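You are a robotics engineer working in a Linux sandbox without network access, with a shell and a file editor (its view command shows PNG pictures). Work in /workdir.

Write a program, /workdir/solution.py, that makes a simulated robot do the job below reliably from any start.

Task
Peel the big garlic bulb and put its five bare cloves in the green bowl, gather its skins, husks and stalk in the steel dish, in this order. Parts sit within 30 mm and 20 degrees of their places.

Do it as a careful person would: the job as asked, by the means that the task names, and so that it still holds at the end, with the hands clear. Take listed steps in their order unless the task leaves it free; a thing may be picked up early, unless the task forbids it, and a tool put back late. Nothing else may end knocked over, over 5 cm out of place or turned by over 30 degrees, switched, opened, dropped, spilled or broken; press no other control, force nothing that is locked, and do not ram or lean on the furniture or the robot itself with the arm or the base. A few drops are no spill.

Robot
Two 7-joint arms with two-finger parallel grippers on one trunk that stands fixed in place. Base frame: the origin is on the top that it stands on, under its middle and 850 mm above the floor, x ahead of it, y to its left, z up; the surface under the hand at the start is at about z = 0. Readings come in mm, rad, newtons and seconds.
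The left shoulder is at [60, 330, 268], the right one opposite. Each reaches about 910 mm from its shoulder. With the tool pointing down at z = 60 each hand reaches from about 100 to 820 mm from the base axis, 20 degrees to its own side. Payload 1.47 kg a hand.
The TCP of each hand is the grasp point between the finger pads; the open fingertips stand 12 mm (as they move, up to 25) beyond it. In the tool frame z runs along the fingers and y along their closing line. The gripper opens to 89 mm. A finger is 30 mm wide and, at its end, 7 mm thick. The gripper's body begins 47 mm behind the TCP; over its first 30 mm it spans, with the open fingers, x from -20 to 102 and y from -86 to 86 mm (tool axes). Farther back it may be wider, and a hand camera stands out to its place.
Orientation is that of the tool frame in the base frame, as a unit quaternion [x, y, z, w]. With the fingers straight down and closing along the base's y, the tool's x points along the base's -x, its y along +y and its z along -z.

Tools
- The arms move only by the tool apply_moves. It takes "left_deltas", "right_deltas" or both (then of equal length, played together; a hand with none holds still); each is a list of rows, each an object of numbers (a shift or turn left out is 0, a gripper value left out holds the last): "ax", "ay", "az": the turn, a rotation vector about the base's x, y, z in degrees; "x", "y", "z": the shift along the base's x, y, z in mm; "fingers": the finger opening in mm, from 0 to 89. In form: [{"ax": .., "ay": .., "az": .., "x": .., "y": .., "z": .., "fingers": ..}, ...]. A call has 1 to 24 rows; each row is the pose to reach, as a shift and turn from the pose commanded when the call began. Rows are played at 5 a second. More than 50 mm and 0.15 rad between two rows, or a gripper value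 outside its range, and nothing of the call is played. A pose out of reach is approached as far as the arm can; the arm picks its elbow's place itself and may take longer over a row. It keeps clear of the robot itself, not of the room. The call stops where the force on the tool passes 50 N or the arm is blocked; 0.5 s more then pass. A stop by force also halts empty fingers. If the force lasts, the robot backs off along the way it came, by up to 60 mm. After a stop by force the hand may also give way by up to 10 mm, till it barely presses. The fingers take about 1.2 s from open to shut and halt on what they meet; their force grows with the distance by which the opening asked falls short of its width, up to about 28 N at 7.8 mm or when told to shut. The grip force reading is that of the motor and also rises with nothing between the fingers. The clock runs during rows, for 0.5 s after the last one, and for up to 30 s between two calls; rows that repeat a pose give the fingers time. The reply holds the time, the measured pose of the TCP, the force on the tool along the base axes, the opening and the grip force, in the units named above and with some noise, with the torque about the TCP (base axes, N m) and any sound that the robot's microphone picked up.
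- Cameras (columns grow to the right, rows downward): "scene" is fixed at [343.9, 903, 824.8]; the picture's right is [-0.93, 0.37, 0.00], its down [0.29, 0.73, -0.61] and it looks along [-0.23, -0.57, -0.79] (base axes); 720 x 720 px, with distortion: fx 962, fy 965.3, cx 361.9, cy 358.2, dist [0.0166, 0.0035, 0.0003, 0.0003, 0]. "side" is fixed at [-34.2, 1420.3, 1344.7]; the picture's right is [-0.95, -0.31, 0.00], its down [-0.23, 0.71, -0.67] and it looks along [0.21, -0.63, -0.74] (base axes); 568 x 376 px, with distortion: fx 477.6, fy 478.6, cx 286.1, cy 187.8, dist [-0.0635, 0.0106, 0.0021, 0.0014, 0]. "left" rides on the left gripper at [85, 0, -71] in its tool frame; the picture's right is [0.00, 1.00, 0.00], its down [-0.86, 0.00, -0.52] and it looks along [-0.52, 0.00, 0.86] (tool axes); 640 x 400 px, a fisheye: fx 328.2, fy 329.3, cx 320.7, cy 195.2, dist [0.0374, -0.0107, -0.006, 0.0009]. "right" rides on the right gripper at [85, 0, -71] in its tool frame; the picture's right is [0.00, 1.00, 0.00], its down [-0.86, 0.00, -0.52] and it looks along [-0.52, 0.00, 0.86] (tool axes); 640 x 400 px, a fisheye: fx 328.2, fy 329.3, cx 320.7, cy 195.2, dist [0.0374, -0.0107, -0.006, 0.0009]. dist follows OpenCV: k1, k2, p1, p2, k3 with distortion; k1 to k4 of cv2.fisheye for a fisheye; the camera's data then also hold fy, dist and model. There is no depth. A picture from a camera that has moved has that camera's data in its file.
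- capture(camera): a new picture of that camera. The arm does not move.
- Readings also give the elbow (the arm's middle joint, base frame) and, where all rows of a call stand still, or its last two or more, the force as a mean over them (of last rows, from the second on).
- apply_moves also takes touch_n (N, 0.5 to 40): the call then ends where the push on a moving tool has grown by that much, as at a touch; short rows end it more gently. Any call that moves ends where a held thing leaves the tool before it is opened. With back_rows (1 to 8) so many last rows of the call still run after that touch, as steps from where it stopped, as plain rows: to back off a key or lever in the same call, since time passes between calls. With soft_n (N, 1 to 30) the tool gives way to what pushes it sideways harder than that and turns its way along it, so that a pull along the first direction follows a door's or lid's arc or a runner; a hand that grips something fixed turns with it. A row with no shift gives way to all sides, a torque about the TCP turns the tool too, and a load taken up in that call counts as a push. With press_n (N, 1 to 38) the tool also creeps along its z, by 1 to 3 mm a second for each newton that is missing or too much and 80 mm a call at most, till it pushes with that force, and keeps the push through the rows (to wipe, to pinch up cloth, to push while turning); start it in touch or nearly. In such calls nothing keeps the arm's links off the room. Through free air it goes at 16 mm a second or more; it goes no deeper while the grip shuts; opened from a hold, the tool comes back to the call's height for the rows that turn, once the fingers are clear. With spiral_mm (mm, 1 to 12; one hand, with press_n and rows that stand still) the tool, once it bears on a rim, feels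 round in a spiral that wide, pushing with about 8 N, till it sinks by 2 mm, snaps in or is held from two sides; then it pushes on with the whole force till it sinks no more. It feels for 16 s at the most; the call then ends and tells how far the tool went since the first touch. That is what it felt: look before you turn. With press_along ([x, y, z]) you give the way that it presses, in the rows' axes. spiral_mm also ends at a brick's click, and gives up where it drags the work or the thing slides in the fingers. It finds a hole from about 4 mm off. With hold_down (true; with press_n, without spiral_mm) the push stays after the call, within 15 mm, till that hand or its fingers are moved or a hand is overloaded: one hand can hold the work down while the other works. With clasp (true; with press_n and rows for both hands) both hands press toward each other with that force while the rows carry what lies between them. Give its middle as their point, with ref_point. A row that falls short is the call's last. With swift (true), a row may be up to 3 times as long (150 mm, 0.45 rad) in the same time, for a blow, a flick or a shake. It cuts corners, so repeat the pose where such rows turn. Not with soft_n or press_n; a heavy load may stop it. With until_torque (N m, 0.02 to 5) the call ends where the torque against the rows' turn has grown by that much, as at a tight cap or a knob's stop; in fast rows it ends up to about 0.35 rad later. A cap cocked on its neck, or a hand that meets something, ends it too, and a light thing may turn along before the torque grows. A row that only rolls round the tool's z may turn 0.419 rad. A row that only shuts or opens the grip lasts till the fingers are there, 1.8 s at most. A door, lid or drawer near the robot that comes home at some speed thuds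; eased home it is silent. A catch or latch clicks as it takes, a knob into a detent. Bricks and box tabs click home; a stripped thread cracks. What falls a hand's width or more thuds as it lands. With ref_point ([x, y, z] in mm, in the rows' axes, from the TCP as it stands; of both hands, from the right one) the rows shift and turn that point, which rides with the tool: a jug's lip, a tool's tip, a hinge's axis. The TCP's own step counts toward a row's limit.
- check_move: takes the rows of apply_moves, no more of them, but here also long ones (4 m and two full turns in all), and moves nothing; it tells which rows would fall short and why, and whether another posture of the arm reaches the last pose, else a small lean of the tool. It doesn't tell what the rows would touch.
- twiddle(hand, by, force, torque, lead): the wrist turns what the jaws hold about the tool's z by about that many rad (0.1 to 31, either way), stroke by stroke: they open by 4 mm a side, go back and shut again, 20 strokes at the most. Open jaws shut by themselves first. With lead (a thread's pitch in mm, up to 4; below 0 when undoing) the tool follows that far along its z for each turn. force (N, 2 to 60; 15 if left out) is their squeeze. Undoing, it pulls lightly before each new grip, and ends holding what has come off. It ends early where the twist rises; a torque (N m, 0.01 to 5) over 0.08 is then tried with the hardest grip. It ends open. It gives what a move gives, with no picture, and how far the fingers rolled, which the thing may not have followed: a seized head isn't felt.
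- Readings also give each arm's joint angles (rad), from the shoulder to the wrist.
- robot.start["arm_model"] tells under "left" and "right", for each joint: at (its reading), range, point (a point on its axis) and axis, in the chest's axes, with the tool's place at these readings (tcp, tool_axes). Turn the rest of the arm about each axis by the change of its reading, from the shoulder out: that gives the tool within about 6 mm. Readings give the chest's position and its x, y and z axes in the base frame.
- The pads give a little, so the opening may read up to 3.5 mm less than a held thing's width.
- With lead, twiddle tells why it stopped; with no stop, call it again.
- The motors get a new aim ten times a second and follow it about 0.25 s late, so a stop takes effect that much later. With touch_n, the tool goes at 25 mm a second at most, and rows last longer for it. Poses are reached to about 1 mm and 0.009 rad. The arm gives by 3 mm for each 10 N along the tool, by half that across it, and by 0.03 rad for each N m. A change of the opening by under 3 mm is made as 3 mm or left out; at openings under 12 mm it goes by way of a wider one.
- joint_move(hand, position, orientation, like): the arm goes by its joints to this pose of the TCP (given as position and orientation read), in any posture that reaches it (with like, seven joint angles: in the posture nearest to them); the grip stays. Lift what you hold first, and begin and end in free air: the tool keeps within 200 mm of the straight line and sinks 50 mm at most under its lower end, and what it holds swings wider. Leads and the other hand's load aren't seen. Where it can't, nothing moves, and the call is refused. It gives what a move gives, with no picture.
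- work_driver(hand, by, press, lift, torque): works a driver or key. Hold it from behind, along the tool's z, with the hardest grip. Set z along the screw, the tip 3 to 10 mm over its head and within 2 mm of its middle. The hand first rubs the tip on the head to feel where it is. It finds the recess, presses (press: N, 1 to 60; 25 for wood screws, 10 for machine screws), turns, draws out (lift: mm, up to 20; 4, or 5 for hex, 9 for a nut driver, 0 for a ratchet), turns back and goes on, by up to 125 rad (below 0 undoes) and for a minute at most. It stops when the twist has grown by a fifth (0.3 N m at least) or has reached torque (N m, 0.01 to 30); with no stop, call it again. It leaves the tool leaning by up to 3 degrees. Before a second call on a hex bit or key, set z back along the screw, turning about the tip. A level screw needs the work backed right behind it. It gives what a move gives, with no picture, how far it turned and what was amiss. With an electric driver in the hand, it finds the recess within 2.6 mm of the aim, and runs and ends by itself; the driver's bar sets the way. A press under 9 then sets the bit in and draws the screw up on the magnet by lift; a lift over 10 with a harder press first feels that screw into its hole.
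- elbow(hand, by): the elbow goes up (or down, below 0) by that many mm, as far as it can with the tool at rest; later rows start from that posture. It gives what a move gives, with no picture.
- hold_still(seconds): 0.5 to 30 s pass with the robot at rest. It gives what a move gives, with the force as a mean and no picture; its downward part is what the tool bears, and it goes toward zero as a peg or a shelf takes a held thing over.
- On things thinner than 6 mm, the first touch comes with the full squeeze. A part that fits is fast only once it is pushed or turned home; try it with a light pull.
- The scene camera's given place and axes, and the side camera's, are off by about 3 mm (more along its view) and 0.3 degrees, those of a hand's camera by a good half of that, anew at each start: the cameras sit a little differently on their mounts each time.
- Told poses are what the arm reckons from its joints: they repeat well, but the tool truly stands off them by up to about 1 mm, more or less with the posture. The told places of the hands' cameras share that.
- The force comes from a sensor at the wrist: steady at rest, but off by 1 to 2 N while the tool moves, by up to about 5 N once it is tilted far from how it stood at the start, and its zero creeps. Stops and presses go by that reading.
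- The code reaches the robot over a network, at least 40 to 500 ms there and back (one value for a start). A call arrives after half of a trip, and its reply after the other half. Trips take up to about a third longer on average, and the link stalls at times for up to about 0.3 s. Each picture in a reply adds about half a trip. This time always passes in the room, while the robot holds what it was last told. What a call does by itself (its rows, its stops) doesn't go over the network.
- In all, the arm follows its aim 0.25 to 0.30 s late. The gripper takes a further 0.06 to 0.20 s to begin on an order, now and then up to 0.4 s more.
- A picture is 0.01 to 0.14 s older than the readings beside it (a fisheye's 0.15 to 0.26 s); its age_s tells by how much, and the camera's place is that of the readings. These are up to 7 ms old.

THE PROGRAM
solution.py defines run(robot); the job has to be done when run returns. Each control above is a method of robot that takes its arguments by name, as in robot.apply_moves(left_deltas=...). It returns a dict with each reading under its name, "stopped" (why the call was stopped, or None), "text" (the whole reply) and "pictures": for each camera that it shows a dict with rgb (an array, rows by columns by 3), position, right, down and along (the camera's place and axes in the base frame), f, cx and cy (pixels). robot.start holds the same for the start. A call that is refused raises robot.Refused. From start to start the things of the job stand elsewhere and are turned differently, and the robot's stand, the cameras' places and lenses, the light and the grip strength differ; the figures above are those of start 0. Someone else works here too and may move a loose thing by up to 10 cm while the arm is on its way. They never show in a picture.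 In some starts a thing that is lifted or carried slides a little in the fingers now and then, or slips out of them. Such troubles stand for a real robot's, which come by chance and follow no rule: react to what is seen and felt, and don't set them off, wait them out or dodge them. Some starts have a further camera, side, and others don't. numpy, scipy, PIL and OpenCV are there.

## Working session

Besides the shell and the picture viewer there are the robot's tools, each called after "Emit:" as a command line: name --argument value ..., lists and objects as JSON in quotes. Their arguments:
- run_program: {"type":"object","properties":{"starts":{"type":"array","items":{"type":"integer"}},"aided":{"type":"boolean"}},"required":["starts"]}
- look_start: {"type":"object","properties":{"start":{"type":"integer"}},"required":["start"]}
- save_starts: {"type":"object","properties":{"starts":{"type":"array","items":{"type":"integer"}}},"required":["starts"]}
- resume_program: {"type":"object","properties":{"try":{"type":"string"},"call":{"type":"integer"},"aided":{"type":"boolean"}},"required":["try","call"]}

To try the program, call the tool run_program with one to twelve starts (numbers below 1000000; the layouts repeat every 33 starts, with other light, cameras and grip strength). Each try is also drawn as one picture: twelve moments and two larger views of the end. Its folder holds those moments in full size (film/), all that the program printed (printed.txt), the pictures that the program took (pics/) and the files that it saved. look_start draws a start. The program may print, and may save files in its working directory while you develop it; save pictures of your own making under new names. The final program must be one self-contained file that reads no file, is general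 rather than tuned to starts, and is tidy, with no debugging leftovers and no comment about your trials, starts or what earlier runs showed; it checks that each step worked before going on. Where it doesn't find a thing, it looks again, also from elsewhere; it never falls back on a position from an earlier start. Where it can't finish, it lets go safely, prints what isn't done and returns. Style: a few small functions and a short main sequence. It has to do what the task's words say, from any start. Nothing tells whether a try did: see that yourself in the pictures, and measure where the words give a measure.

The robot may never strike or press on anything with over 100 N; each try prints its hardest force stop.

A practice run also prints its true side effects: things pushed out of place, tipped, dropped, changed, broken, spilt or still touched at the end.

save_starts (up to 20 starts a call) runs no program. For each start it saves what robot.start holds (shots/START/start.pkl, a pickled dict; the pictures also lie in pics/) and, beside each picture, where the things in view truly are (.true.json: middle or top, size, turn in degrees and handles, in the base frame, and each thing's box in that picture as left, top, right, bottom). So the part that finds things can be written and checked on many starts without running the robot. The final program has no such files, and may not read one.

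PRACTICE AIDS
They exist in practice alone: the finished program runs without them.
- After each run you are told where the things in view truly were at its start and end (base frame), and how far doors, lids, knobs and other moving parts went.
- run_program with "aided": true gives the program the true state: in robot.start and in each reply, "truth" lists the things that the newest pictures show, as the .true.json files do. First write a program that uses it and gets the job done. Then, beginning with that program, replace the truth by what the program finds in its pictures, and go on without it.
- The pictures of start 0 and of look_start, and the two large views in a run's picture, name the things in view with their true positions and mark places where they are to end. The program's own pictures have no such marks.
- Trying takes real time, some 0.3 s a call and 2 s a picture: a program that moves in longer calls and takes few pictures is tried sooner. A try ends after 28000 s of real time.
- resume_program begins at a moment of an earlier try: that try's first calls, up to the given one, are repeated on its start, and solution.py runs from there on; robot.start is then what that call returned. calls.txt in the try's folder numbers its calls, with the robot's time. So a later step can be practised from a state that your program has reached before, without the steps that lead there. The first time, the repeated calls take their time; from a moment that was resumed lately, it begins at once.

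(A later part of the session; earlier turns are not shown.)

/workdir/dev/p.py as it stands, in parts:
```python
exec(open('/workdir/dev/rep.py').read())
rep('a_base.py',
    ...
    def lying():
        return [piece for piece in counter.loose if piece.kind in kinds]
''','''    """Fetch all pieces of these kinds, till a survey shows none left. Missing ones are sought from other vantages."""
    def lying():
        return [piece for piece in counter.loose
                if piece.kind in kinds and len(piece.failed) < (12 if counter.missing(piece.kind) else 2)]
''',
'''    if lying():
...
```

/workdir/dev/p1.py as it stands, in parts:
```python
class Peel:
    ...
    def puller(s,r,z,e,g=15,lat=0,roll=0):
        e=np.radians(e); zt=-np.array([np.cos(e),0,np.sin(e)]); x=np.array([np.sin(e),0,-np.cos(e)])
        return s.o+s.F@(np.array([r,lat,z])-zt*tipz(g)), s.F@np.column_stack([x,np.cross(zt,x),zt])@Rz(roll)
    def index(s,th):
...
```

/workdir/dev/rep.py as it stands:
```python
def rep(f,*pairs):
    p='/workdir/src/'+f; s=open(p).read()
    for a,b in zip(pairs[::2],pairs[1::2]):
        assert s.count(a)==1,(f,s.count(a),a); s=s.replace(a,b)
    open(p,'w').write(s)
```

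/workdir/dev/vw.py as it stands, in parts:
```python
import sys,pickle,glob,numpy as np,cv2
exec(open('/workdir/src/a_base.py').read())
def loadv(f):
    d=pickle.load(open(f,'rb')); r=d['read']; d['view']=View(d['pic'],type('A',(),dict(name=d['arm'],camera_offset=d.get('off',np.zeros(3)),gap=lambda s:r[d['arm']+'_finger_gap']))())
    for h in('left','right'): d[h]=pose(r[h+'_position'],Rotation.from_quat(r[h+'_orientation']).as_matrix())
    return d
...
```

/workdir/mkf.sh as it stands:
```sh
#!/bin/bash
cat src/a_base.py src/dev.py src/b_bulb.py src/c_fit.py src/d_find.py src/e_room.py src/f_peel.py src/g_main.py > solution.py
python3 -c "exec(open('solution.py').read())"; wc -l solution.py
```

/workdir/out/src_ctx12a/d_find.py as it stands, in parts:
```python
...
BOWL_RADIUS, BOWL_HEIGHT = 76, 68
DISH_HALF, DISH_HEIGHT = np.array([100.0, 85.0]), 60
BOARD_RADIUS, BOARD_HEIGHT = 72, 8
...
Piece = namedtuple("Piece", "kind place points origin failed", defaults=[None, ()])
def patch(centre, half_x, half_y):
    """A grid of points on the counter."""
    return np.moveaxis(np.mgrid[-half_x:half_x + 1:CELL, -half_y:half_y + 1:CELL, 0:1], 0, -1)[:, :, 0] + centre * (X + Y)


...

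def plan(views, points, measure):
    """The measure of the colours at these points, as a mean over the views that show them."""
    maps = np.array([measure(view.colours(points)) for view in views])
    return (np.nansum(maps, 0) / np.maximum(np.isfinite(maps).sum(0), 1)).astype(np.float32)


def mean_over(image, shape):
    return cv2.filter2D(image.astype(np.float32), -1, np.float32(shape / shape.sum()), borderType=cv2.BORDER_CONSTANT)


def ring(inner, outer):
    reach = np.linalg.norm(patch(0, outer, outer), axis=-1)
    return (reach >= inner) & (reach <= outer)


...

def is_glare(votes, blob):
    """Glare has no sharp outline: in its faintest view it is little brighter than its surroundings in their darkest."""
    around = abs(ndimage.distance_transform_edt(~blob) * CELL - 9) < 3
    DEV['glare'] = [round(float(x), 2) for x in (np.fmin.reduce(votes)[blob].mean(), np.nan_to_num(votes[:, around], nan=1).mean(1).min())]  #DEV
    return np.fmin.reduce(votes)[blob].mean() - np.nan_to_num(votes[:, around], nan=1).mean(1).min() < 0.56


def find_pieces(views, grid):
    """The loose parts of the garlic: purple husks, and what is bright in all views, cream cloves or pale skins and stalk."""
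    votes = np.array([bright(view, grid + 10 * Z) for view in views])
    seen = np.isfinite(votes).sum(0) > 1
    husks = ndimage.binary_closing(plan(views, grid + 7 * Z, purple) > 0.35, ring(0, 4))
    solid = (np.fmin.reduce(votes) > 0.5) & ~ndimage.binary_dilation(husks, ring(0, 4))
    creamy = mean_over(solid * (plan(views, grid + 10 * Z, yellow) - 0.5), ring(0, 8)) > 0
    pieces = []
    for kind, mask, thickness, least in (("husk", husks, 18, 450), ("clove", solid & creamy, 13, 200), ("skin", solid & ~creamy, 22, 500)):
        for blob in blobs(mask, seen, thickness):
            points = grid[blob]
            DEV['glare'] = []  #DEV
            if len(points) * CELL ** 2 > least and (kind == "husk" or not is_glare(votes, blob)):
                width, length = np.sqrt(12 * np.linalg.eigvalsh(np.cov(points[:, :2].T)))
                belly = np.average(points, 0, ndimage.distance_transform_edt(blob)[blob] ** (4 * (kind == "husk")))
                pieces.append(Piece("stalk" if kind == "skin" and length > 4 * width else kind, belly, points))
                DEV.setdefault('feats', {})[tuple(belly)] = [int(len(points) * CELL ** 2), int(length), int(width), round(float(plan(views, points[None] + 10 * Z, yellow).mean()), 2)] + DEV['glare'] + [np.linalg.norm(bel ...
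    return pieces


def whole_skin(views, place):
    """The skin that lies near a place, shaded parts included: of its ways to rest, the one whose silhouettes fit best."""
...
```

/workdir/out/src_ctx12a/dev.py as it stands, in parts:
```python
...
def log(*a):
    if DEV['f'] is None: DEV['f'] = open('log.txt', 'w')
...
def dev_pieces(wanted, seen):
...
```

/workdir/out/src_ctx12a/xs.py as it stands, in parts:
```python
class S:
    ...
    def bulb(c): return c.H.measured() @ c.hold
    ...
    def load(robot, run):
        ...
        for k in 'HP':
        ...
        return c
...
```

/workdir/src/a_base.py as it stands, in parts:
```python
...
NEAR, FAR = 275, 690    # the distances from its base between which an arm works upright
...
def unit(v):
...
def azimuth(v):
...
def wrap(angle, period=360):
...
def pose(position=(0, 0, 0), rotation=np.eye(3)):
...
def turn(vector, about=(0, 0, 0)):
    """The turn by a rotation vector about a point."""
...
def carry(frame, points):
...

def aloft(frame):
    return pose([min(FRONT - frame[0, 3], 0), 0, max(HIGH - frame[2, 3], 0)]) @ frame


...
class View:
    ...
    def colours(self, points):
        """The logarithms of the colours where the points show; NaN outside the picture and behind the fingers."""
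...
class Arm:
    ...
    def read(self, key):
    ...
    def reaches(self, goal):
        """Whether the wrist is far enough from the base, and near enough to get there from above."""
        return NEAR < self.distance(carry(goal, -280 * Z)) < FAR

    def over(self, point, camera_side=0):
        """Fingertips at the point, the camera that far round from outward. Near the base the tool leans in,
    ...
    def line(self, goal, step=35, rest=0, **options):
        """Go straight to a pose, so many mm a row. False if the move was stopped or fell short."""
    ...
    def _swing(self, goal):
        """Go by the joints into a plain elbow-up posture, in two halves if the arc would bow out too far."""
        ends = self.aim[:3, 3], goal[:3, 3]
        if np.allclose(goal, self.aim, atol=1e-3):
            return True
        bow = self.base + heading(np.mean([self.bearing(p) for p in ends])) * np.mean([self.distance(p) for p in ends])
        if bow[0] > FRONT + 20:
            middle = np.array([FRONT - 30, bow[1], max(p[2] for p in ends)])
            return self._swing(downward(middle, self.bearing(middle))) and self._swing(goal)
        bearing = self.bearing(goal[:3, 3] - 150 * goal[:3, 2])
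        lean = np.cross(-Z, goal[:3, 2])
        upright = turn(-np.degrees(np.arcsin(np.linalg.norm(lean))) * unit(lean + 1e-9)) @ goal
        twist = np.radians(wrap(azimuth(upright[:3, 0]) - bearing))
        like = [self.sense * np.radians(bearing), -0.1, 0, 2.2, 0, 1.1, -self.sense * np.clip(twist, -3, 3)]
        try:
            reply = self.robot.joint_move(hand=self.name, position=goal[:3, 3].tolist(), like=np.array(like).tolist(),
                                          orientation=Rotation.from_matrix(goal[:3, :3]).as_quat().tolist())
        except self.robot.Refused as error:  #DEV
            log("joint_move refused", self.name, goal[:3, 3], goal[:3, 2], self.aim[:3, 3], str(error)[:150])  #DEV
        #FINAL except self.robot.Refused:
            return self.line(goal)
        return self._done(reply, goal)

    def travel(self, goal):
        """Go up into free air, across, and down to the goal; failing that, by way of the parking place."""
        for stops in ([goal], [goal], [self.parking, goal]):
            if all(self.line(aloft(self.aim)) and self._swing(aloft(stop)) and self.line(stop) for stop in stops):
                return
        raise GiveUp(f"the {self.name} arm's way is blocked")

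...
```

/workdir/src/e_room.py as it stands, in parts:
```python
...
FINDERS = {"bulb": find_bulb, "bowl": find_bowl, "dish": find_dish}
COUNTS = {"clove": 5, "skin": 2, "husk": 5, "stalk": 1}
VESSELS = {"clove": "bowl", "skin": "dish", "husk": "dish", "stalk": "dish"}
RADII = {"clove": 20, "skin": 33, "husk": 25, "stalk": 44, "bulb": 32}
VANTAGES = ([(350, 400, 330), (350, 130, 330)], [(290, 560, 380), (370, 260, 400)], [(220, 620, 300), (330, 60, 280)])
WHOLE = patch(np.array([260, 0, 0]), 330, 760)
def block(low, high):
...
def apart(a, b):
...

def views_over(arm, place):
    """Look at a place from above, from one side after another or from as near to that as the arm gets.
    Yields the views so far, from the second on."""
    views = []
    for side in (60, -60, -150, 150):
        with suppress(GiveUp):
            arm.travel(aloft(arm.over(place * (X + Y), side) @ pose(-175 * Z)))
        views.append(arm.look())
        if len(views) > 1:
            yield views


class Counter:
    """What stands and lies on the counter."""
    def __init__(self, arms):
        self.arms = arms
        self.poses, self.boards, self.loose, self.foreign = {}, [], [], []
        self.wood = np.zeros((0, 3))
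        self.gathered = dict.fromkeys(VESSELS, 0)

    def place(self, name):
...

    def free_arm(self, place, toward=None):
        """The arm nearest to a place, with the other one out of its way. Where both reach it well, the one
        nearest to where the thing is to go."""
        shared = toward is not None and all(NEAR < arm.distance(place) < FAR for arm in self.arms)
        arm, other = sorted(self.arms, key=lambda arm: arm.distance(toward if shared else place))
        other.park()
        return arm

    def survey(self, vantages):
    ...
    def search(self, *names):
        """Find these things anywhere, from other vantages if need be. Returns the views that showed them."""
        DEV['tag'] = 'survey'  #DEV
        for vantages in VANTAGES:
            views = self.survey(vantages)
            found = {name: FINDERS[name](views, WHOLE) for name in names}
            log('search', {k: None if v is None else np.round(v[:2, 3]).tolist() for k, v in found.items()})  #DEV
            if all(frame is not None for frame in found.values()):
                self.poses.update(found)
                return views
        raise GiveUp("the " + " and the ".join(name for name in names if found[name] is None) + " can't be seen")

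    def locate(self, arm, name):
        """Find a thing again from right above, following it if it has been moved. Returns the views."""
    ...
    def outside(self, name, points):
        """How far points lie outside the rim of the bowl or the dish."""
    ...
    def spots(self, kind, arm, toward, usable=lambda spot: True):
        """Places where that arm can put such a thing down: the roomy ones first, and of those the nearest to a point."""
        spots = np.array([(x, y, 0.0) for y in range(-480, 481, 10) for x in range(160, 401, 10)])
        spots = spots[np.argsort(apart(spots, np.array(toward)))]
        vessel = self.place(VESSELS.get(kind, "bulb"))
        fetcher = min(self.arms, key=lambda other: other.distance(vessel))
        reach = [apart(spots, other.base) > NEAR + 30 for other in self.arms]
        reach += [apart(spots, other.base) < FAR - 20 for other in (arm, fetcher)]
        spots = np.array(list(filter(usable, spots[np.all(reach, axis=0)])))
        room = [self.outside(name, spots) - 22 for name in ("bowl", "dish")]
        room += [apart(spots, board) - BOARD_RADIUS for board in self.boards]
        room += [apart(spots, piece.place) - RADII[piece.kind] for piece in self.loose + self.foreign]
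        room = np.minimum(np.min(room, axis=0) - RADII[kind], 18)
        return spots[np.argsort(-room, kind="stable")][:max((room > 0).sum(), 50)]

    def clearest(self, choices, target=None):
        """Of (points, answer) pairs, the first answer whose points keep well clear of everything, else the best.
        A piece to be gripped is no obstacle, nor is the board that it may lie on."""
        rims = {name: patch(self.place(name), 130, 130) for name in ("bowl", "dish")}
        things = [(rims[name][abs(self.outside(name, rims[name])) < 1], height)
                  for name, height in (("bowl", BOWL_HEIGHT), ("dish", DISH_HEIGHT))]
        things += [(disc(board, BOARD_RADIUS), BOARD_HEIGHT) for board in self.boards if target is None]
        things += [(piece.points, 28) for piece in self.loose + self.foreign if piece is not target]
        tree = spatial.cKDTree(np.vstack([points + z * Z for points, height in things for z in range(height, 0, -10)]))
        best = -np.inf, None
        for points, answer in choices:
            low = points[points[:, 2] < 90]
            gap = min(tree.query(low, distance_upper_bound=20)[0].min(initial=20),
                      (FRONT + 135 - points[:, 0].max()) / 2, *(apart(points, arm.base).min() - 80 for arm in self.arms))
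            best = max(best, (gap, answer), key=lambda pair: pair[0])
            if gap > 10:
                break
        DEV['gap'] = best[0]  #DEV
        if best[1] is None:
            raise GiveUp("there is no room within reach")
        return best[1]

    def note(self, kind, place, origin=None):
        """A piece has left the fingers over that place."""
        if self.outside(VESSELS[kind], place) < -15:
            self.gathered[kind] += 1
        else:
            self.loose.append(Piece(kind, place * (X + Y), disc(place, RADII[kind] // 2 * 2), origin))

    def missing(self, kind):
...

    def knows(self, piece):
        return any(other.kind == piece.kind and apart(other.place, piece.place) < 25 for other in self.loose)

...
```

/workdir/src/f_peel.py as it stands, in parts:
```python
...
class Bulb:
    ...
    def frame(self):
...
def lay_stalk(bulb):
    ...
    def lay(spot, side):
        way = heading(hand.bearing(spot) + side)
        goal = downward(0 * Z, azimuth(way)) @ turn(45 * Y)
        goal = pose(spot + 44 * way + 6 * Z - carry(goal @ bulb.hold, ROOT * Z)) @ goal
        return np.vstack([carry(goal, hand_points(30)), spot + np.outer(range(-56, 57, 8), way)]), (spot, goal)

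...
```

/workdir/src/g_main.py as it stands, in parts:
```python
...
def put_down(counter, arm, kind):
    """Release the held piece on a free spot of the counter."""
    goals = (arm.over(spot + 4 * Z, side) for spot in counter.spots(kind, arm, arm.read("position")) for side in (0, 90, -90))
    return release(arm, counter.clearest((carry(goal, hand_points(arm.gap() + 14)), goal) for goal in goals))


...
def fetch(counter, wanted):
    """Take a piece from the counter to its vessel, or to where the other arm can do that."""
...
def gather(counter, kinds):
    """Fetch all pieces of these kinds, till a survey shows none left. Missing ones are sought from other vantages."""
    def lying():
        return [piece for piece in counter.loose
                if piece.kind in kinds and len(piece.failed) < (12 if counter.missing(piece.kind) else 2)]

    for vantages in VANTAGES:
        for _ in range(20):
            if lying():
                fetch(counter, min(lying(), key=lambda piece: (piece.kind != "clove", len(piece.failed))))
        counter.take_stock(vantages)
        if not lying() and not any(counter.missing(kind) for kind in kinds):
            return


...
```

View /workdir/out/m.png

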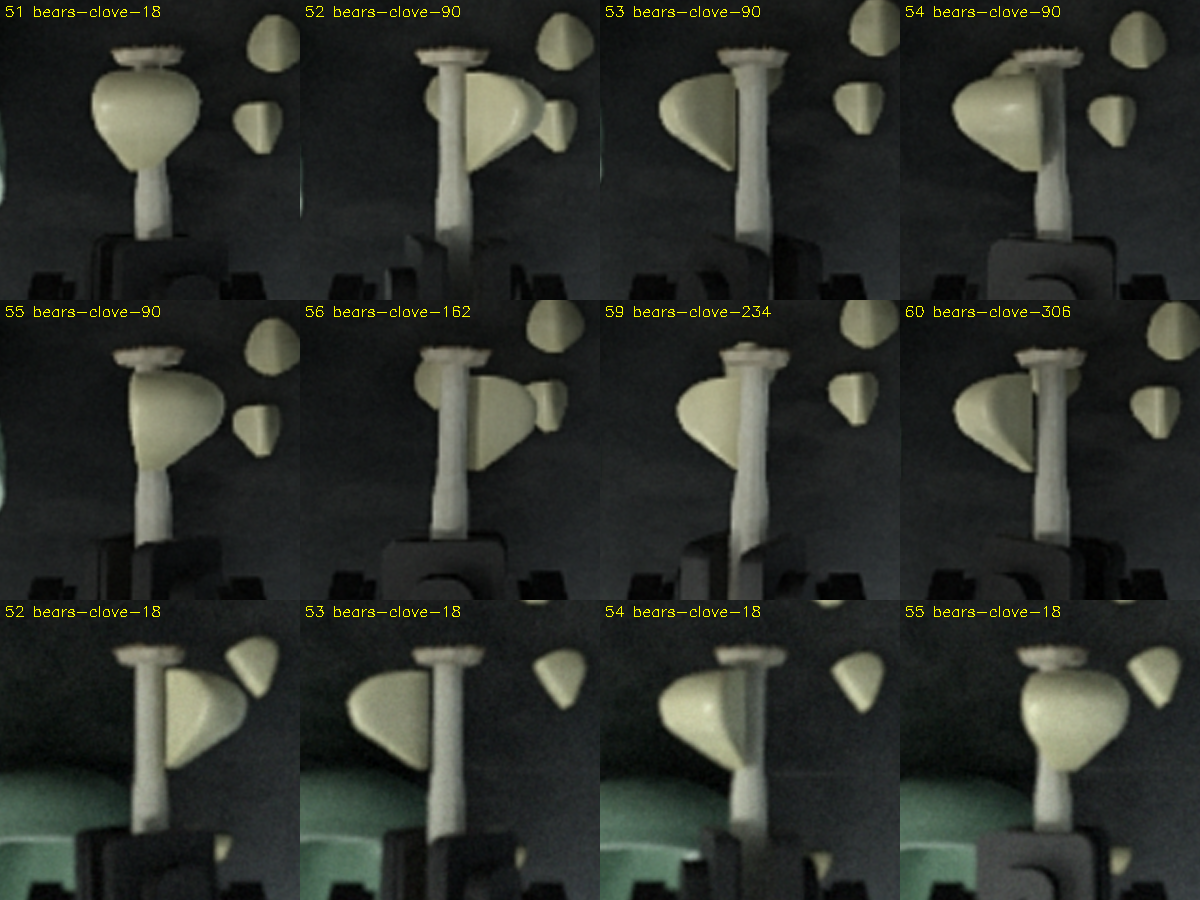

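```bash
cd /workdir && cp -r src out/src_ctx12b && python3 - <<'E'
exec(open('/workdir/dev/rep.py').read())
rep('a_base.py','''def aloft(frame):''','''def upright(frame):
    """That pose of the tool, turned the shortest way to point down."""
    lean = np.cross(frame[:3, 2], -Z) + 1e-9
    return turn(np.degrees(np.arccos(np.clip(-frame[2, 2], -1, 1))) * unit(lean), frame[:3, 3]) @ frame


def aloft(frame):''',
'''        """Whether the wrist is far enough from the base, and near enough to get there from above."""
        return NEAR < self.distance(carry(goal, -280 * Z)) < FAR
''','''        """Whether the wrist is well ahead of the trunk and the base, and near enough to get there from above."""
        wrist = carry(goal, -280 * Z)
        return wrist[0] > 130 and NEAR < self.distance(wrist) < FAR
''',
'''        lean = np.cross(-Z, goal[:3, 2])
        upright = turn(-np.degrees(np.arcsin(np.linalg.norm(lean))) * unit(lean + 1e-9)) @ goal
        twist = np.radians(wrap(azimuth(upright[:3, 0]) - bearing))
''','''        twist = np.radians(wrap(azimuth(upright(goal)[:3, 0]) - bearing))
''',
'''        """Go up into free air, across, and down to the goal; failing that, by way of the parking place."""
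        for stops in ([goal], [goal], [self.parking, goal]):
''','''        """Go up into free air, across, and down to the goal; failing that, upright and by way of the parking place."""
        for stops in ([goal], [goal], [self.parking, goal]):
            if len(stops) > 1:
                self.line(upright(self.aim))
''')
rep('d_find.py','''def plan(views, points, measure):
    """The measure of the colours at these points, as a mean over the views that show them."""
    maps = np.array([measure(view.colours(points)) for view in views])
''','''def plan(views, points, measure, hidden=False):
    """The measure of the colours at these points, as a mean over the views that show them."""
    maps = np.where(hidden, np.nan, [measure(view.colours(points)) for view in views])
''',
'''def is_glare(votes, blob):''','''def is_glare(votes, faintest, blob):''',
'''(np.fmin.reduce(votes)[blob].mean(), np.nan''','''(faintest[blob].mean(), np.nan''',
'''    return np.fmin.reduce(votes)[blob].mean() - np''','''    return faintest[blob].mean() - np''',
'''def find_pieces(views, grid):''','''def find_pieces(views, grid, hidden):''',
'''    husks = ndimage.binary_closing(plan(views, grid + 7 * Z, purple) > 0.35, ring(0, 4))
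    solid = (np.fmin.reduce(votes) > 0.5) & ~ndimage.binary_dilation(husks, ring(0, 4))
    creamy = mean_over(solid * (plan(views, grid + 10 * Z, yellow) - 0.5), ring(0, 8)) > 0
''','''    shown = np.where(hidden, np.nan, votes)
    faintest = np.fmin.reduce(shown) * (np.isfinite(shown).sum(0) > 1)
    husks = ndimage.binary_closing(plan(views, grid + 7 * Z, purple, hidden) > 0.35, ring(0, 4))
    solid = (faintest > 0.5) & ~ndimage.binary_dilation(husks, ring(0, 4))
    creamy = mean_over(solid * (plan(views, grid + 10 * Z, yellow, hidden) - 0.5), ring(0, 8)) > 0
''','not is_glare(votes, blob)','not is_glare(votes, faintest, blob)')
rep('e_room.py','''RADII = {''','''HEIGHTS = {"bowl": BOWL_HEIGHT, "dish": DISH_HEIGHT}
RADII = {''',
'''def views_over(arm, place):''','''def alike(a, b, within=25):
    return a.kind == b.kind and apart(a.place, b.place) < within


def views_over(arm, place):''',
'''        self.gathered = dict.fromkeys(VESSELS, 0)
''','''        self.gathered, self.unsure = dict.fromkeys(VESSELS, 0), False
''',
'''    def free_arm(self, place, toward=None):''','''    def nearest(self, place):
        return min(self.arms, key=lambda arm: arm.distance(place))

    def free_arm(self, place, toward=None):''',
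'''        """Places where that arm can put such a thing down: the roomy ones first, and of those the nearest to a point."""''',
'''        """Places where that arm can put such a thing down: the roomy ones first, and of those the nearest to a point.
        Places from which it would take both arms to get it to its vessel count as less roomy."""''',
'''        vessel = self.place(VESSELS.get(kind, "bulb"))
        fetcher = min(self.arms, key=lambda other: other.distance(vessel))
        reach = [apart(spots, other.base) > NEAR + 30 for other in self.arms]
        reach += [apart(spots, other.base) < FAR - 20 for other in (arm, fetcher)]
''','''        reach = [apart(spots, other.base) > NEAR + 30 for other in self.arms] + [apart(spots, arm.base) < FAR - 20]
''',
'''        room = [self.outside(name, spots) - 22 for name in ("bowl", "dish")]''','''        room = [self.outside(name, spots) - 22 for name in HEIGHTS]''',
'''        return spots[np.argsort(-room''','''        if kind in VESSELS:
            room -= 15 * (apart(spots, self.nearest(self.place(VESSELS[kind])).base) > FAR - 20)
        return spots[np.argsort(-room''',
'''        rims = {name: patch(self.place(name), 130, 130) for name in ("bowl", "dish")}
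        things = [(rims[name][abs(self.outside(name, rims[name])) < 1], height)
                  for name, height in (("bowl", BOWL_HEIGHT), ("dish", DISH_HEIGHT))]
''','''        rims = {name: patch(self.place(name), 130, 130) for name in HEIGHTS}
        things = [(rims[name][abs(self.outside(name, rims[name])) < 1], HEIGHTS[name]) for name in HEIGHTS]
''',
'''        """A piece has left the fingers over that place."""
        if self.outside(VESSELS[kind], place) < -15:
            self.gathered[kind] += 1
''','''        """A piece has left the fingers over that place. If that was high over its vessel, it may have missed it."""
        if self.outside(VESSELS[kind], place) < -15:
            self.gathered[kind] += 1
            self.unsure |= place[2] > BOWL_HEIGHT + 25
''')
s=open('src/e_room.py').read()
s=s[:s.index('    def knows(self, piece):')]+'''    def record(self, seen):
        """Note pieces that have been seen, in place of those that were thought to lie there."""
        seen = [piece._replace(failed=next((old.failed for old in self.loose if alike(old, piece)), ())) for piece in seen]
        self.loose = [old for old in self.loose if not any(alike(old, piece) for piece in seen)] + seen

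    def hides(self, view, grid):
        """The places of a grid that the vessels hide from that view."""
        sight = (view.origin - grid) / view.origin[2]
        return np.any([self.outside(name, grid + share * HEIGHTS[name] * sight) < 0 for name in HEIGHTS for share in (0, 0.5, 1)], 0)

    def strays(self, views, grid):
        """The pieces that the views show outside the vessels and that were not there at the start."""
        return [piece for piece in find_pieces(views, grid, [self.hides(view, grid) for view in views])
                if 0 < piece.place[0] < 480 and self.nearest(piece.place).distance(piece.place) > 80
                and apart(piece.place, 0) > 130 and all(apart(piece.place, other.place) > 30 for other in self.foreign)]

    def look_for(self, arm, wanted):
        """Look closely where a piece should lie and note what lies about. Returns it, if it is there."""
        DEV['tag'] = 'piece'  #DEV
        grid = patch(wanted.place, 140, 140)
        self.loose = [piece for piece in self.loose if apart(piece.place, wanted.place) > 30]
        for views in views_over(arm, wanted.place):
            seen = sorted(self.strays(views, grid), key=lambda piece: (piece.kind != wanted.kind, apart(piece.place, wanted.place)))
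            if seen and alike(seen[0], wanted, 30):
                dev_pieces(wanted, seen)  #DEV
                self.record(seen[1:] + [whole_skin(views, seen[0].place) if wanted.kind == "skin" else seen[0]])
                self.wood = grid[ndimage.binary_opening(plan(views, grid + BOARD_HEIGHT * Z, wooden) > 0.4, ring(0, 6))]
                return self.loose[-1]
            self.record(seen)
        dev_pieces(wanted, seen)  #DEV
        return None

    def take_stock(self):
        """Survey the counter, and look closely at whatever lies there unaccounted for."""
        DEV['tag'] = 'stock'  #DEV
        views = self.survey(VANTAGES[0])
        for name in HEIGHTS:
            found = FINDERS[name](views, patch(self.place(name), 240, 240))
            if found is None or apart(found[:3, 3], self.place(name)) > 25:
                log('   stock: vessel', name, None if found is None else found[:2, 3])  #DEV
                self.locate(self.free_arm(self.place(name)), name)
        for piece in self.strays(views, WHOLE):
            near = abs(piece.place[1]) < 480 or min(self.outside(name, piece.place) for name in HEIGHTS) < 80
            if near and not any(alike(piece, other) for other in self.loose):
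                self.look_for(self.free_arm(piece.place), piece)
        log('stock', [(p.kind, np.round(p.place[:2]).tolist()) for p in self.loose], self.gathered)  #DEV

    def comb(self, kind, found):
        """Look closely all over the counter, from that kind's vessel outward, till something is found."""
        places = [np.array([x, y, 0.0]) for x in (190, 370) for y in range(-450, 451, 180)]
        for place in sorted(places, key=lambda place: (self.nearest(place) is not self.nearest(self.place(VESSELS[kind])),
                                                       apart(place, self.place(VESSELS[kind])))):
            self.look_for(self.free_arm(place), Piece(kind, place, None))
            if found():
                return
        self.unsure = False
'''
open('src/e_room.py','w').write(s)
rep('f_peel.py','''spot + np.outer(range(-56, 57, 8), way)]), (spot, goal)''','''carry(pose(spot) @ turn(azimuth(way) * Z), block((-60, -16, 0), (60, 16, 1)))]), (spot, goal)''')
rep('g_main.py','''    """Release the held piece on a free spot of the counter."""
    goals = (arm.over(spot + 4 * Z, side) for spot in counter.spots(kind, arm, arm.read("position")) for side in (0, 90, -90))
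''','''    """Release the held piece on a free spot of the counter that the other arm reaches."""
    spots = counter.spots(kind, arm, arm.read("position"), lambda spot: all(any_arm.distance(spot) < FAR - 40 for any_arm in counter.arms))
    goals = (arm.over(spot + 4 * Z, side) for spot in spots for side in (0, 90, -90))
''',
'''    """Fetch all pieces of these kinds, till a survey shows none left. Missing ones are sought from other vantages."""''',
'''    """Fetch all pieces of these kinds, till a survey shows none left; comb the counter for any that may be astray."""''',
'''    for vantages in VANTAGES:
        for _ in range(20):
            if lying():
                fetch(counter, min(lying(), key=lambda piece: (piece.kind != "clove", len(piece.failed))))
        counter.take_stock(vantages)
        if not lying() and not any(counter.missing(kind) for kind in kinds):
            return
''','''    for _ in range(50):
        if not lying():
            counter.take_stock()
        if not lying() and (counter.unsure or any(map(counter.missing, kinds))):
            counter.comb(max(reversed(kinds), key=counter.missing), lying)
        if not lying():
            return
        fetch(counter, min(lying(), key=lambda piece: (piece.kind != "clove", len(piece.failed), kinds.index(piece.kind))))
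''')
E
./mkf.sh
cat > dev/fp.py <<'E'
# recall and false positives of strays over saved view sets
exec(open('/workdir/dev/vw.py').read())
DEV={}
for n in 'b_bulb c_fit d_find e_room'.split(): exec(open(f'/workdir/src/{n}.py').read())
class A:
    def __init__(s,y): s.base=np.array([60,y,0.])
    def distance(s,p): return np.linalg.norm((p-s.base)[:2])
def counter(T):
    c=Counter([A(330),A(-330)])
    for n,k in (('bowl','bowl'),('dish','steel dish')):
        t=[t for t in T if t['name']==k][0]; c.poses[n]=pose(np.array(t['centre'])*(X+Y))@turn(t['yaw']*Z)
    return c
def stock_sets(pat):
    for r in sorted(glob.glob('runs/'+pat)):
        cur=[]
        for f in sorted(glob.glob(r+'/v/*.pkl'))[50:]:
            if pickle.load(open(f,'rb'))['tag']=='stock':
                cur.append(f)
                if len(cur)==4: yield cur; cur=[]
def work(fs):
    D=[loadv(f) for f in fs]; V=[d['view'] for d in D]; T=list({(t['name'],tuple(t['centre'])):t for d in D for t in d['truth']}.values())
    try: c=counter(T)
    except IndexError: return None
    P=[t for t in T if t['name'].split()[-1] in COUNTS and min(c.outside(n,np.array(t['centre'],float)) for n in HEIGHTS)>0]
    out={}
    for name,sets in (('all',[V]),('pairs',[V[:2],V[2:],V[1::2]])):
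        S=[p for v in sets for p in c.strays(v,WHOLE) if abs(p.place[1])<480 or min(c.outside(n,p.place) for n in HEIGHTS)<80]
        miss=[(t['name'][-5:],[int(x) for x in t['centre'][:2]]) for t in P if not any(apart(p.place,np.array(t['centre']))<28 for p in S)]
        fp=[(p.kind,p.place[:2].astype(int).tolist()) for p in S if not any(apart(p.place,np.array(t['centre']))<40 for t in P)]
        out[name]=(len(P),miss,fp)
    return fs[0][5:-4],out
if __name__=='__main__':
    from multiprocessing import Pool
    R=[r for r in Pool(2).map(work,list(stock_sets(sys.argv[1]))) if r]
    for name in ('all','pairs'):
        print(name,len(R),'pieces',sum(o[name][0] for f,o in R),'missed',sum(len(o[name][1]) for f,o in R),'false',sum(len(o[name][2]) for f,o in R))
        for f,o in R:
            if o[name][1] or o[name][2]: print('  ',f,'miss',o[name][1],'fp',o[name][2][:4])
E
time python3 dev/fp.py '11[01]*'
```

```text
1358 solution.py
all 24 pieces 96 missed 12 false 4
   110_start3300/v/110 miss [(' skin', [403, 486])] fp [('skin', [167, 15])]
   110_start3300/v/146 miss [] fp [('skin', [167, 15])]
   110_start3308/v/094 miss [(' skin', [402, 464])] fp []
   110_start3319/v/088 miss [(' skin', [401, 482])] fp []
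   110_start6601/v/083 miss [(' skin', [401, 483])] fp []
   111_start6603/v/097 miss [(' skin', [402, 485])] fp []
   111_start6606/v/099 miss [(' skin', [401, 483])] fp []
   111_start6607/v/089 miss [(' skin', [402, 485])] fp []
   111_start6609/v/093 miss [(' skin', [402, 483]), ('stalk', [349, 132])] fp []
   111_start6609/v/137 miss [('stalk', [393, 26])] fp []
   111_start6609/v/141 miss [('stalk', [393, 26])] fp []
   111_start6609/v/145 miss [] fp [('skin', [100, 171]), ('stalk', [158, 130])]
   111_start6610/v/088 miss [(' skin', [401, 485])] fp []
pairs 24 pieces 96 missed 11 false 2
   110_start3300/v/110 miss [(' skin', [403, 486])] fp [('clove', [201, 318])]
   110_start3300/v/146 miss [] fp [('clove', [194, 317])]
   110_start3308/v/094 miss [(' skin', [402, 464])] fp []
   110_start3319/v/088 miss [(' skin', [401, 482])] fp []
   110_start6601/v/083 miss [(' skin', [401, 483])] fp []
   111_start6603/v/097 miss [(' skin', [402, 485])] fp []
   111_start6606/v/099 miss [(' skin', [401, 483])] fp []
   111_start6607/v/089 miss [(' skin', [402, 485])] fp []
   111_start6609/v/093 miss [(' skin', [402, 483])] fp []
   111_start6609/v/137 miss [(' husk', [170, 320])] fp []
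   111_start6609/v/141 miss [(' husk', [170, 320])] fp []
   111_start6610/v/088 miss [(' skin', [401, 485])] fp []
real	0m56.033s
user	1m27.989s
sys	0m19.430s
```

```bash
cd /workdir && python3 - <<'E'
exec(open('/workdir/dev/rep.py').read())
rep('e_room.py','''        for piece in self.strays(views, WHOLE):
            near = abs(piece.place[1]) < 480 or min(self.outside(name, piece.place) for name in HEIGHTS) < 80
            if near and not any(alike(piece, other) for other in self.loose):
''','''        for piece in (piece for some in (views, views[:2], views[2:]) for piece in self.strays(some, WHOLE)):
            if not self.remote(piece) and not any(alike(piece, other) for other in self.loose):
''','''    def record(self, seen):''','''    def remote(self, piece):
        """Whether it lies away from the work, where other things are kept."""
        return abs(piece.place[1]) > 505 and min(self.outside(name, piece.place) for name in HEIGHTS) > 80

    def record(self, seen):''')
rep('g_main.py','''        return [piece for piece in counter.loose
                if piece.kind in kinds and len(piece.failed) < (12 if counter.missing(piece.kind) else 2)]
''','''        return [piece for piece in counter.loose if piece.kind in kinds
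                and len(piece.failed) < (12 if counter.missing(piece.kind) else 0 if counter.remote(piece) else 2)]

    def rank(piece):
        return counter.remote(piece), piece.kind != "clove", len(piece.failed), kinds.index(piece.kind)
''','''key=lambda piece: (piece.kind != "clove", len(piece.failed), kinds.index(piece.kind))))''','key=rank))')
E
./mkf.sh; cat mky.sh; cat src/y0.py; cat out/tab.txt
```

```text
1364 solution.py
#!/bin/bash
cat src/a_base.py src/dev.py src/b_bulb.py src/c_fit.py src/d_find.py src/e_room.py src/f_peel.py src/g_main.py src/y0.py src/$1.py > solution.py
python3 -c "exec(open('solution.py').read())"; wc -l solution.py
def state(bulb):
    inv = np.linalg.inv(bulb.frame()); out = ''
    for k in ('skin', 'husk', 'clove'):
        o = []
        for t in truth(k):
            if 'big' not in t['name'] and k != 'husk': continue
            d = carry(inv, t['centre'])
            if np.hypot(*d[:2]) < 26 and 15 < d[2] < 45: o.append('%d' % (azimuth(d) % 360) + ('^' if d[2] > {'husk': 39.3, 'clove': 27.5, 'skin': 99}[k] else ''))
            elif t['centre'][2] > 50: o.append('H')
        if k != 'skin' or o: out += ' %s:%s' % (k[0], ','.join(sorted(o)))
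    return out
def setup(robot):
    readings = dict(robot.start); counter = Counter([Arm(robot, n, readings) for n in ("left", "right")])
    T = {t['name']: t for t in robot.start['truth']}
    for arm in sorted(counter.arms, key=lambda arm: -arm.side * arm.aim[1, 3]): arm.park()
    if any(n not in T for n in ('big garlic stalk', 'bowl', 'steel dish')):
        for arm in counter.arms:
            arm.travel(downward([350, 200 * arm.side, 330], 0)); arm.look(); T.update({t['name']: t for t in DEV['truth']}); arm.park()
    for n, m in (('bulb', 'big garlic stalk'), ('bowl', 'bowl'), ('dish', 'steel dish')):
        counter.poses[n] = pose(np.array(T[m]['centre']) * (1, 1, 0)) @ turn(T[m]['yaw'] * Z)
    hand = min(counter.arms, key=lambda a: a.distance(counter.place('bulb'))); standing = counter.poses['bulb']; hand.grip(36)
    counter.boards.append(standing[:3, 3]); near = hand.distance(standing[:3, 3]) < NEAR
    goal = hand.over(carry(standing, 78 * Z)); hand.travel(pose(35 * Z) @ goal); hand.line(goal, step=8, rest=1); hand.grip(0)
    bulb = Bulb(counter, hand, standing); hand.shift(60 * Z, step=15)
    if near: bulb.regrip(103)
    bulb.calibrate(); P = bulb.puller; i = 0
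    for angle in SKINS: pull_off(bulb, 'skin', angle)
    return bulb
def drop(bulb, kind, angle):
    P = bulb.puller; bulb.left[kind].remove(angle); i = DEV['i'] = DEV.get('i', 0) + 1
    P.line(pose([-10 * i, 90 * P.side, 30]) @ P.aim); P.grip(PINCHES[kind].opening + 10); P.shift(0 * Z, rest=1); heard(); P.line(pose([10 * i, -80 * P.side, -25]) @ P.aim)
SKINS = (0, 180)
0 G ([183.0, 266.0], -82.0) B ([256.0, 72.0], -173.0) D ([185.0, 521.0], -138.0) L [451. 485. 273.] R [455.  84. 282.] [344. 903. 825.] 4 [] [0.0, 1.0, 0.0, 0.0] [0.0, 1.0, -0.001, 0.0]
1 G ([202.0, -166.0], -101.0) B ([272.0, -340.0], -83.0) D ([206.0, 88.0], -23.0) L [462. -11. 335.] R [ 371. -523.  317.] [ 342. -918.  651.] 4 [] [0.0, 1.0, 0.0, 0.0] [0.0, 1.0, 0.0, 0.001]
2 G ([144.0, -60.0], 57.0) B ([65.0, 171.0], -107.0) D ([239.0, -269.0], 11.0) L [491.  -1. 350.] R [ 665. -330.  216.] [678. 601. 782.] 4 [] [0.0, 1.0, 0.0, 0.0] [0.0, 1.0, 0.0, 0.001]
3 G ([198.0, -204.0], -78.0) B ([384.0, -285.0], 54.0) D ([191.0, 60.0], -42.0) L [386. -65. 320.] R [ 436. -484.  364.] [ 415. -912. 1151.] 4 [] [0.0, 1.0, -0.001, 0.0] [0.0, 1.0, 0.0, 0.0]
4 G ([233.0, 13.0], 73.0) B ([265.0, 214.0], -145.0) D ([251.0, -204.0], 128.0) L [450. 199. 314.] R [ 374. -120.  361.] [ 609. -494.  760.] 4 [] [0.001, 1.0, 0.0, 0.0] [0.0, 1.0, 0.0, 0.0]
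5 G ([179.0, -113.0], -91.0) B ([394.0, -206.0], -1.0) D ([238.0, 82.0], -112.0) L [462. -29. 346.] R [ 396. -460.  371.] [ 325. -734.  811.] 4 [] [0.0, 1.0, 0.0, 0.0] [0.0, 1.0, 0.0, 0.0]
6 G ([189.0, -136.0], -83.0) B ([447.0, -222.0], 137.0) D ([199.0, 77.0], 130.0) L [463.  29. 308.] R [ 424. -441.  266.] [305. 558. 766.] 4 [] [0.001, 1.0, -0.001, 0.001] [-0.001, 1.0, 0.0, -0.001]
7 G ([157.0, -27.0], -76.0) B ([285.0, -271.0], 165.0) D ([250.0, 228.0], 49.0) L [382.  84. 289.] R [ 413. -209.  284.] [154. 747. 689.] 4 [] [0.0, 1.0, 0.0, -0.001] [0.0, 1.0, 0.0, 0.0]
8 G ([200.0, 184.0], -95.0) B ([209.0, -46.0], 132.0) D ([241.0, 502.0], -116.0) L [412. 450. 272.] R [386.  62. 346.] [271. 949. 727.] 4 [] [0.0, 1.0, 0.0, 0.0] [0.0, 1.0, -0.001, 0.0]
9 G ([229.0, -11.0], -78.0) B ([217.0, -211.0], -115.0) D ([254.0, 211.0], 60.0) L [372. 123. 316.] R [ 404. -226.  275.] [-208. -415.  784.] 4 [] [0.0, 1.0, 0.0, 0.0] [0.002, 1.0, 0.002, -0.001]
10 G ([218.0, -219.0], -121.0) B ([230.0, -452.0], 130.0) D ([217.0, 84.0], -79.0) L [386. -68. 306.] R [ 348. -538.  368.] [-785. -393.  931.] 4 [] [-0.001, 1.0, -0.001, 0.001] [0.0, 1.0, 0.002, 0.0]
11 G ([226.0, -128.0], -117.0) B ([252.0, -407.0], -21.0) D ([213.0, 92.0], -99.0) L [384. -76. 349.] R [ 365. -472.  360.] [303. 474. 812.] 4 [] [0.0, 1.0, 0.0, 0.0] [0.0, 1.0, 0.001, -0.001]
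12 G ([204.0, -103.0], -86.0) B ([253.0, -304.0], -46.0) D ([186.0, 115.0], -58.0) L [462.  25. 313.] R [ 437. -481.  301.] [515. 596. 636.] 4 [] [0.001, 1.0, 0.0, 0.001] [-0.001, 1.0, -0.001, 0.001]
13 G ([137.0, -7.0], -98.0) B ([247.0, -265.0], 140.0) D ([244.0, 222.0], -118.0) L [370. 128. 356.] R [ 357. -160.  369.] [-310. -378.  894.] 4 [] [0.0, 1.0, -0.001, 0.0] [0.0, 1.0, 0.0, -0.001]
14 G ([166.0, 224.0], -90.0) B ([166.0, 16.0], -131.0) D ([247.0, 441.0], -159.0) L [430. 475. 264.] R [461.  31. 311.] [-854.  193.  786.] 4 [] [0.0, 1.0, 0.001, 0.0] [0.0, 1.0, 0.001, 0.0]
15 G ([169.0, -16.0], -73.0) B ([274.0, -206.0], -96.0) D ([234.0, 200.0], -108.0) L [432. 166. 295.] R [ 399. -234.  336.] [ -64. -465.  835.] 4 [] [0.001, 1.0, 0.0, 0.0] [0.0, 1.0, 0.0, 0.0]
16 G ([173.0, 197.0], 57.0) B ([227.0, 394.0], 20.0) D ([191.0, -39.0], -96.0) L [414. 490. 262.] R [502.  13. 320.] [198. 826. 761.] 4 [] [-0.001, 1.0, 0.0, 0.001] [0.0, 1.0, 0.0, 0.001]
17 G ([231.0, 306.0], -91.0) B ([110.0, 150.0], 3.0) D ([236.0, 513.0], -27.0) L [186. 710. 280.] R [463.   1. 345.] [ 341. -235.  902.] 4 [] [0.0, 1.0, 0.0, 0.0] [0.001, 1.0, 0.001, 0.001]
18 G ([171.0, -32.0], -79.0) B ([431.0, -194.0], -60.0) D ([262.0, 194.0], -30.0) L [423. 188. 313.] R [ 362. -150.  315.] [242. 748. 726.] 4 [] [0.0, 1.0, 0.0, 0.0] [0.0, 1.0, 0.0, 0.0]
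19 G ([222.0, 313.0], -96.0) B ([341.0, 126.0], -14.0) D ([118.0, 529.0], -118.0) L [186. 710. 304.] R [388.  47. 361.] [ 576. 1276.  857.] 4 [] [0.001, 1.0, -0.001, -0.001] [0.0, 1.0, 0.0, 0.0]
20 G ([207.0, -98.0], -101.0) B ([345.0, -323.0], 84.0) D ([201.0, 113.0], -137.0) L [463.   9. 302.] R [ 459. -415.  323.] [451. 647. 622.] 4 [] [0.001, 1.0, 0.0, 0.0] [0.0, 1.0, 0.001, -0.001]
21 G ([265.0, 31.0], 103.0) B ([268.0, 209.0], -93.0) D ([260.0, -183.0], 97.0) L [462. 193. 298.] R [ 372. -121.  336.] [ 677. -529.  595.] 4 [] [-0.001, 1.0, 0.0, 0.0] [0.0, 1.0, 0.0, 0.0]
22 G ([226.0, 191.0], -119.0) B ([191.0, -39.0], -167.0) D ([272.0, 490.0], -128.0) L [406. 501. 336.] R [384.  76. 350.] [-768.  322.  996.] 4 [] [0.0, 1.0, 0.0, 0.0] [0.0, 1.0, 0.0, -0.001]
23 G ([233.0, 271.0], -66.0) B ([345.0, 100.0], 95.0) D ([112.0, 534.0], -54.0) L [366. 499. 371.] R [463.  19. 271.] [537. 951. 727.] 4 [] [0.0, 1.0, 0.0, 0.0] [0.0, 1.0, 0.0, 0.0]
24 G ([230.0, 105.0], 88.0) B ([296.0, 290.0], -18.0) D ([228.0, -170.0], 156.0) L [421. 317. 270.] R [463.   3. 344.] [ 875. -346.  600.] 4 [] [0.0, 1.0, -0.001, 0.0] [0.0, 1.0, 0.0, 0.0]
25 G ([235.0, -333.0], 56.0) B ([196.0, -142.0], 159.0) D ([243.0, -562.0], 157.0) L [388. -55. 340.] R [  69. -730.  294.] [ 321. -869.  897.] 4 [] [0.0, 1.0, 0.0, 0.0] [-0.001, 1.0, 0.001, 0.0]
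26 G ([221.0, 191.0], -108.0) B ([207.0, -108.0], -146.0) D ([253.0, 428.0], -132.0) L [415. 488. 270.] R [391.  29. 300.] [ 445. -540.  755.] 4 [] [0.0, 1.0, -0.001, -0.001] [0.0, 1.0, 0.0, 0.0]
27 G ([181.0, -89.0], -118.0) B ([248.0, -284.0], 73.0) D ([250.0, 140.0], 118.0) L [462.  29. 322.] R [ 355. -298.  327.] [581. 466. 714.] 4 [] [0.0, 1.0, 0.0, 0.001] [0.002, 1.0, 0.001, 0.001]
28 G ([215.0, -109.0], -93.0) B ([418.0, -215.0], 68.0) D ([188.0, 121.0], -82.0) L [389.  42. 301.] R [ 354. -298.  335.] [-246. -482.  760.] 4 [] [0.0, 1.0, 0.0, 0.0] [0.004, 1.0, 0.002, 0.001]
29 G ([200.0, -116.0], -100.0) B ([266.0, -314.0], -107.0) D ([168.0, 89.0], -86.0) L [454. -92. 266.] R [ 437. -468.  295.] [ 288. -771.  807.] 4 [] [0.0, 1.0, 0.0, 0.0] [0.0, 1.0, 0.0, 0.0]
30 G ([209.0, -94.0], 84.0) B ([194.0, 133.0], 101.0) D ([302.0, -310.0], -111.0) L [462. -18. 262.] R [ 461. -459.  287.] [469. 585. 674.] 4 [] [0.0, 1.0, 0.0, 0.0] [-0.001, 1.0, 0.0, 0.0]
31 G ([228.0, 268.0], -121.0) B ([223.0, 0.0], -45.0) D ([141.0, 585.0], 46.0) L [378. 517. 299.] R [385.  71. 313.] [ 97. 940. 865.] 4 [] [0.0, 1.0, 0.0, 0.0] [0.001, 1.0, 0.001, 0.0]
32 G ([242.0, -121.0], 92.0) B ([193.0, 137.0], 87.0) D ([268.0, -313.0], 102.0) L [463. -11. 325.] R [ 469. -441.  310.] [684. 825. 880.] 4 [] [0.0, 1.0, 0.0, 0.0] [-0.002, 1.0, 0.0, 0.0]
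33 G ([182.0, 266.0], -82.0) B ([256.0, 72.0], -173.0) D ([185.0, 521.0], -138.0) L [420. 516. 292.] R [511.  16. 268.] [ 274. 1057.  649.] 4 [] [0.0, 1.0, 0.0, 0.0] [-0.001, 1.0, -0.001, 0.001]
34 G ([202.0, -166.0], -101.0) B ([272.0, -340.0], -83.0) D ([206.0, 88.0], -23.0) L [387. -61. 295.] R [ 408. -437.  262.] [ 232. -736.  772.] 4 [] [0.0, 1.0, 0.0, 0.0] [0.0, 1.0, 0.0, 0.0]
35 G ([144.0, -60.0], 57.0) B ([65.0, 171.0], -107.0) D ([239.0, -269.0], 11.0) L [462. -23. 317.] R [ 665. -330.  216.] [ 492. -590.  975.] 4 [] [0.0, 1.0, 0.0, 0.0] [0.001, 1.0, 0.0, 0.0]
66 G ([183.0, 266.0], -82.0) B ([256.0, 72.0], -173.0) D ([186.0, 521.0], -138.0) L [384. 514. 361.] R [385.  70. 327.] [122. 958. 745.] 4 [] [0.0, 1.0, 0.0, 0.001] [0.001, 1.0, 0.0, 0.0]
67 G ([202.0, -166.0], -101.0) B ([272.0, -340.0], -83.0) D ([206.0, 88.0], -23.0) L [318. -49. 368.] R [ 375. -519.  363.] [569. 481. 729.] 4 [] [-0.001, 1.0, 0.0, 0.0] [0.001, 1.0, 0.001, 0.001]
```

```bash
cd /workdir && cat > src/y14.py <<'E'
_lay_stalk, _gather = lay_stalk, gather
def lay_stalk(bulb):
    c = bulb.counter; old = c.spots
    c.spots = lambda kind, arm, toward: old(kind, arm, toward, lambda spot: bulb.puller.distance(spot) > 720)
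    _lay_stalk(bulb); c.spots = old
def gather(counter, kinds):
    counter.unsure = len(kinds) > 1
    _gather(counter, kinds)
E
./mky.sh y14
```

```text
1404 solution.py
```

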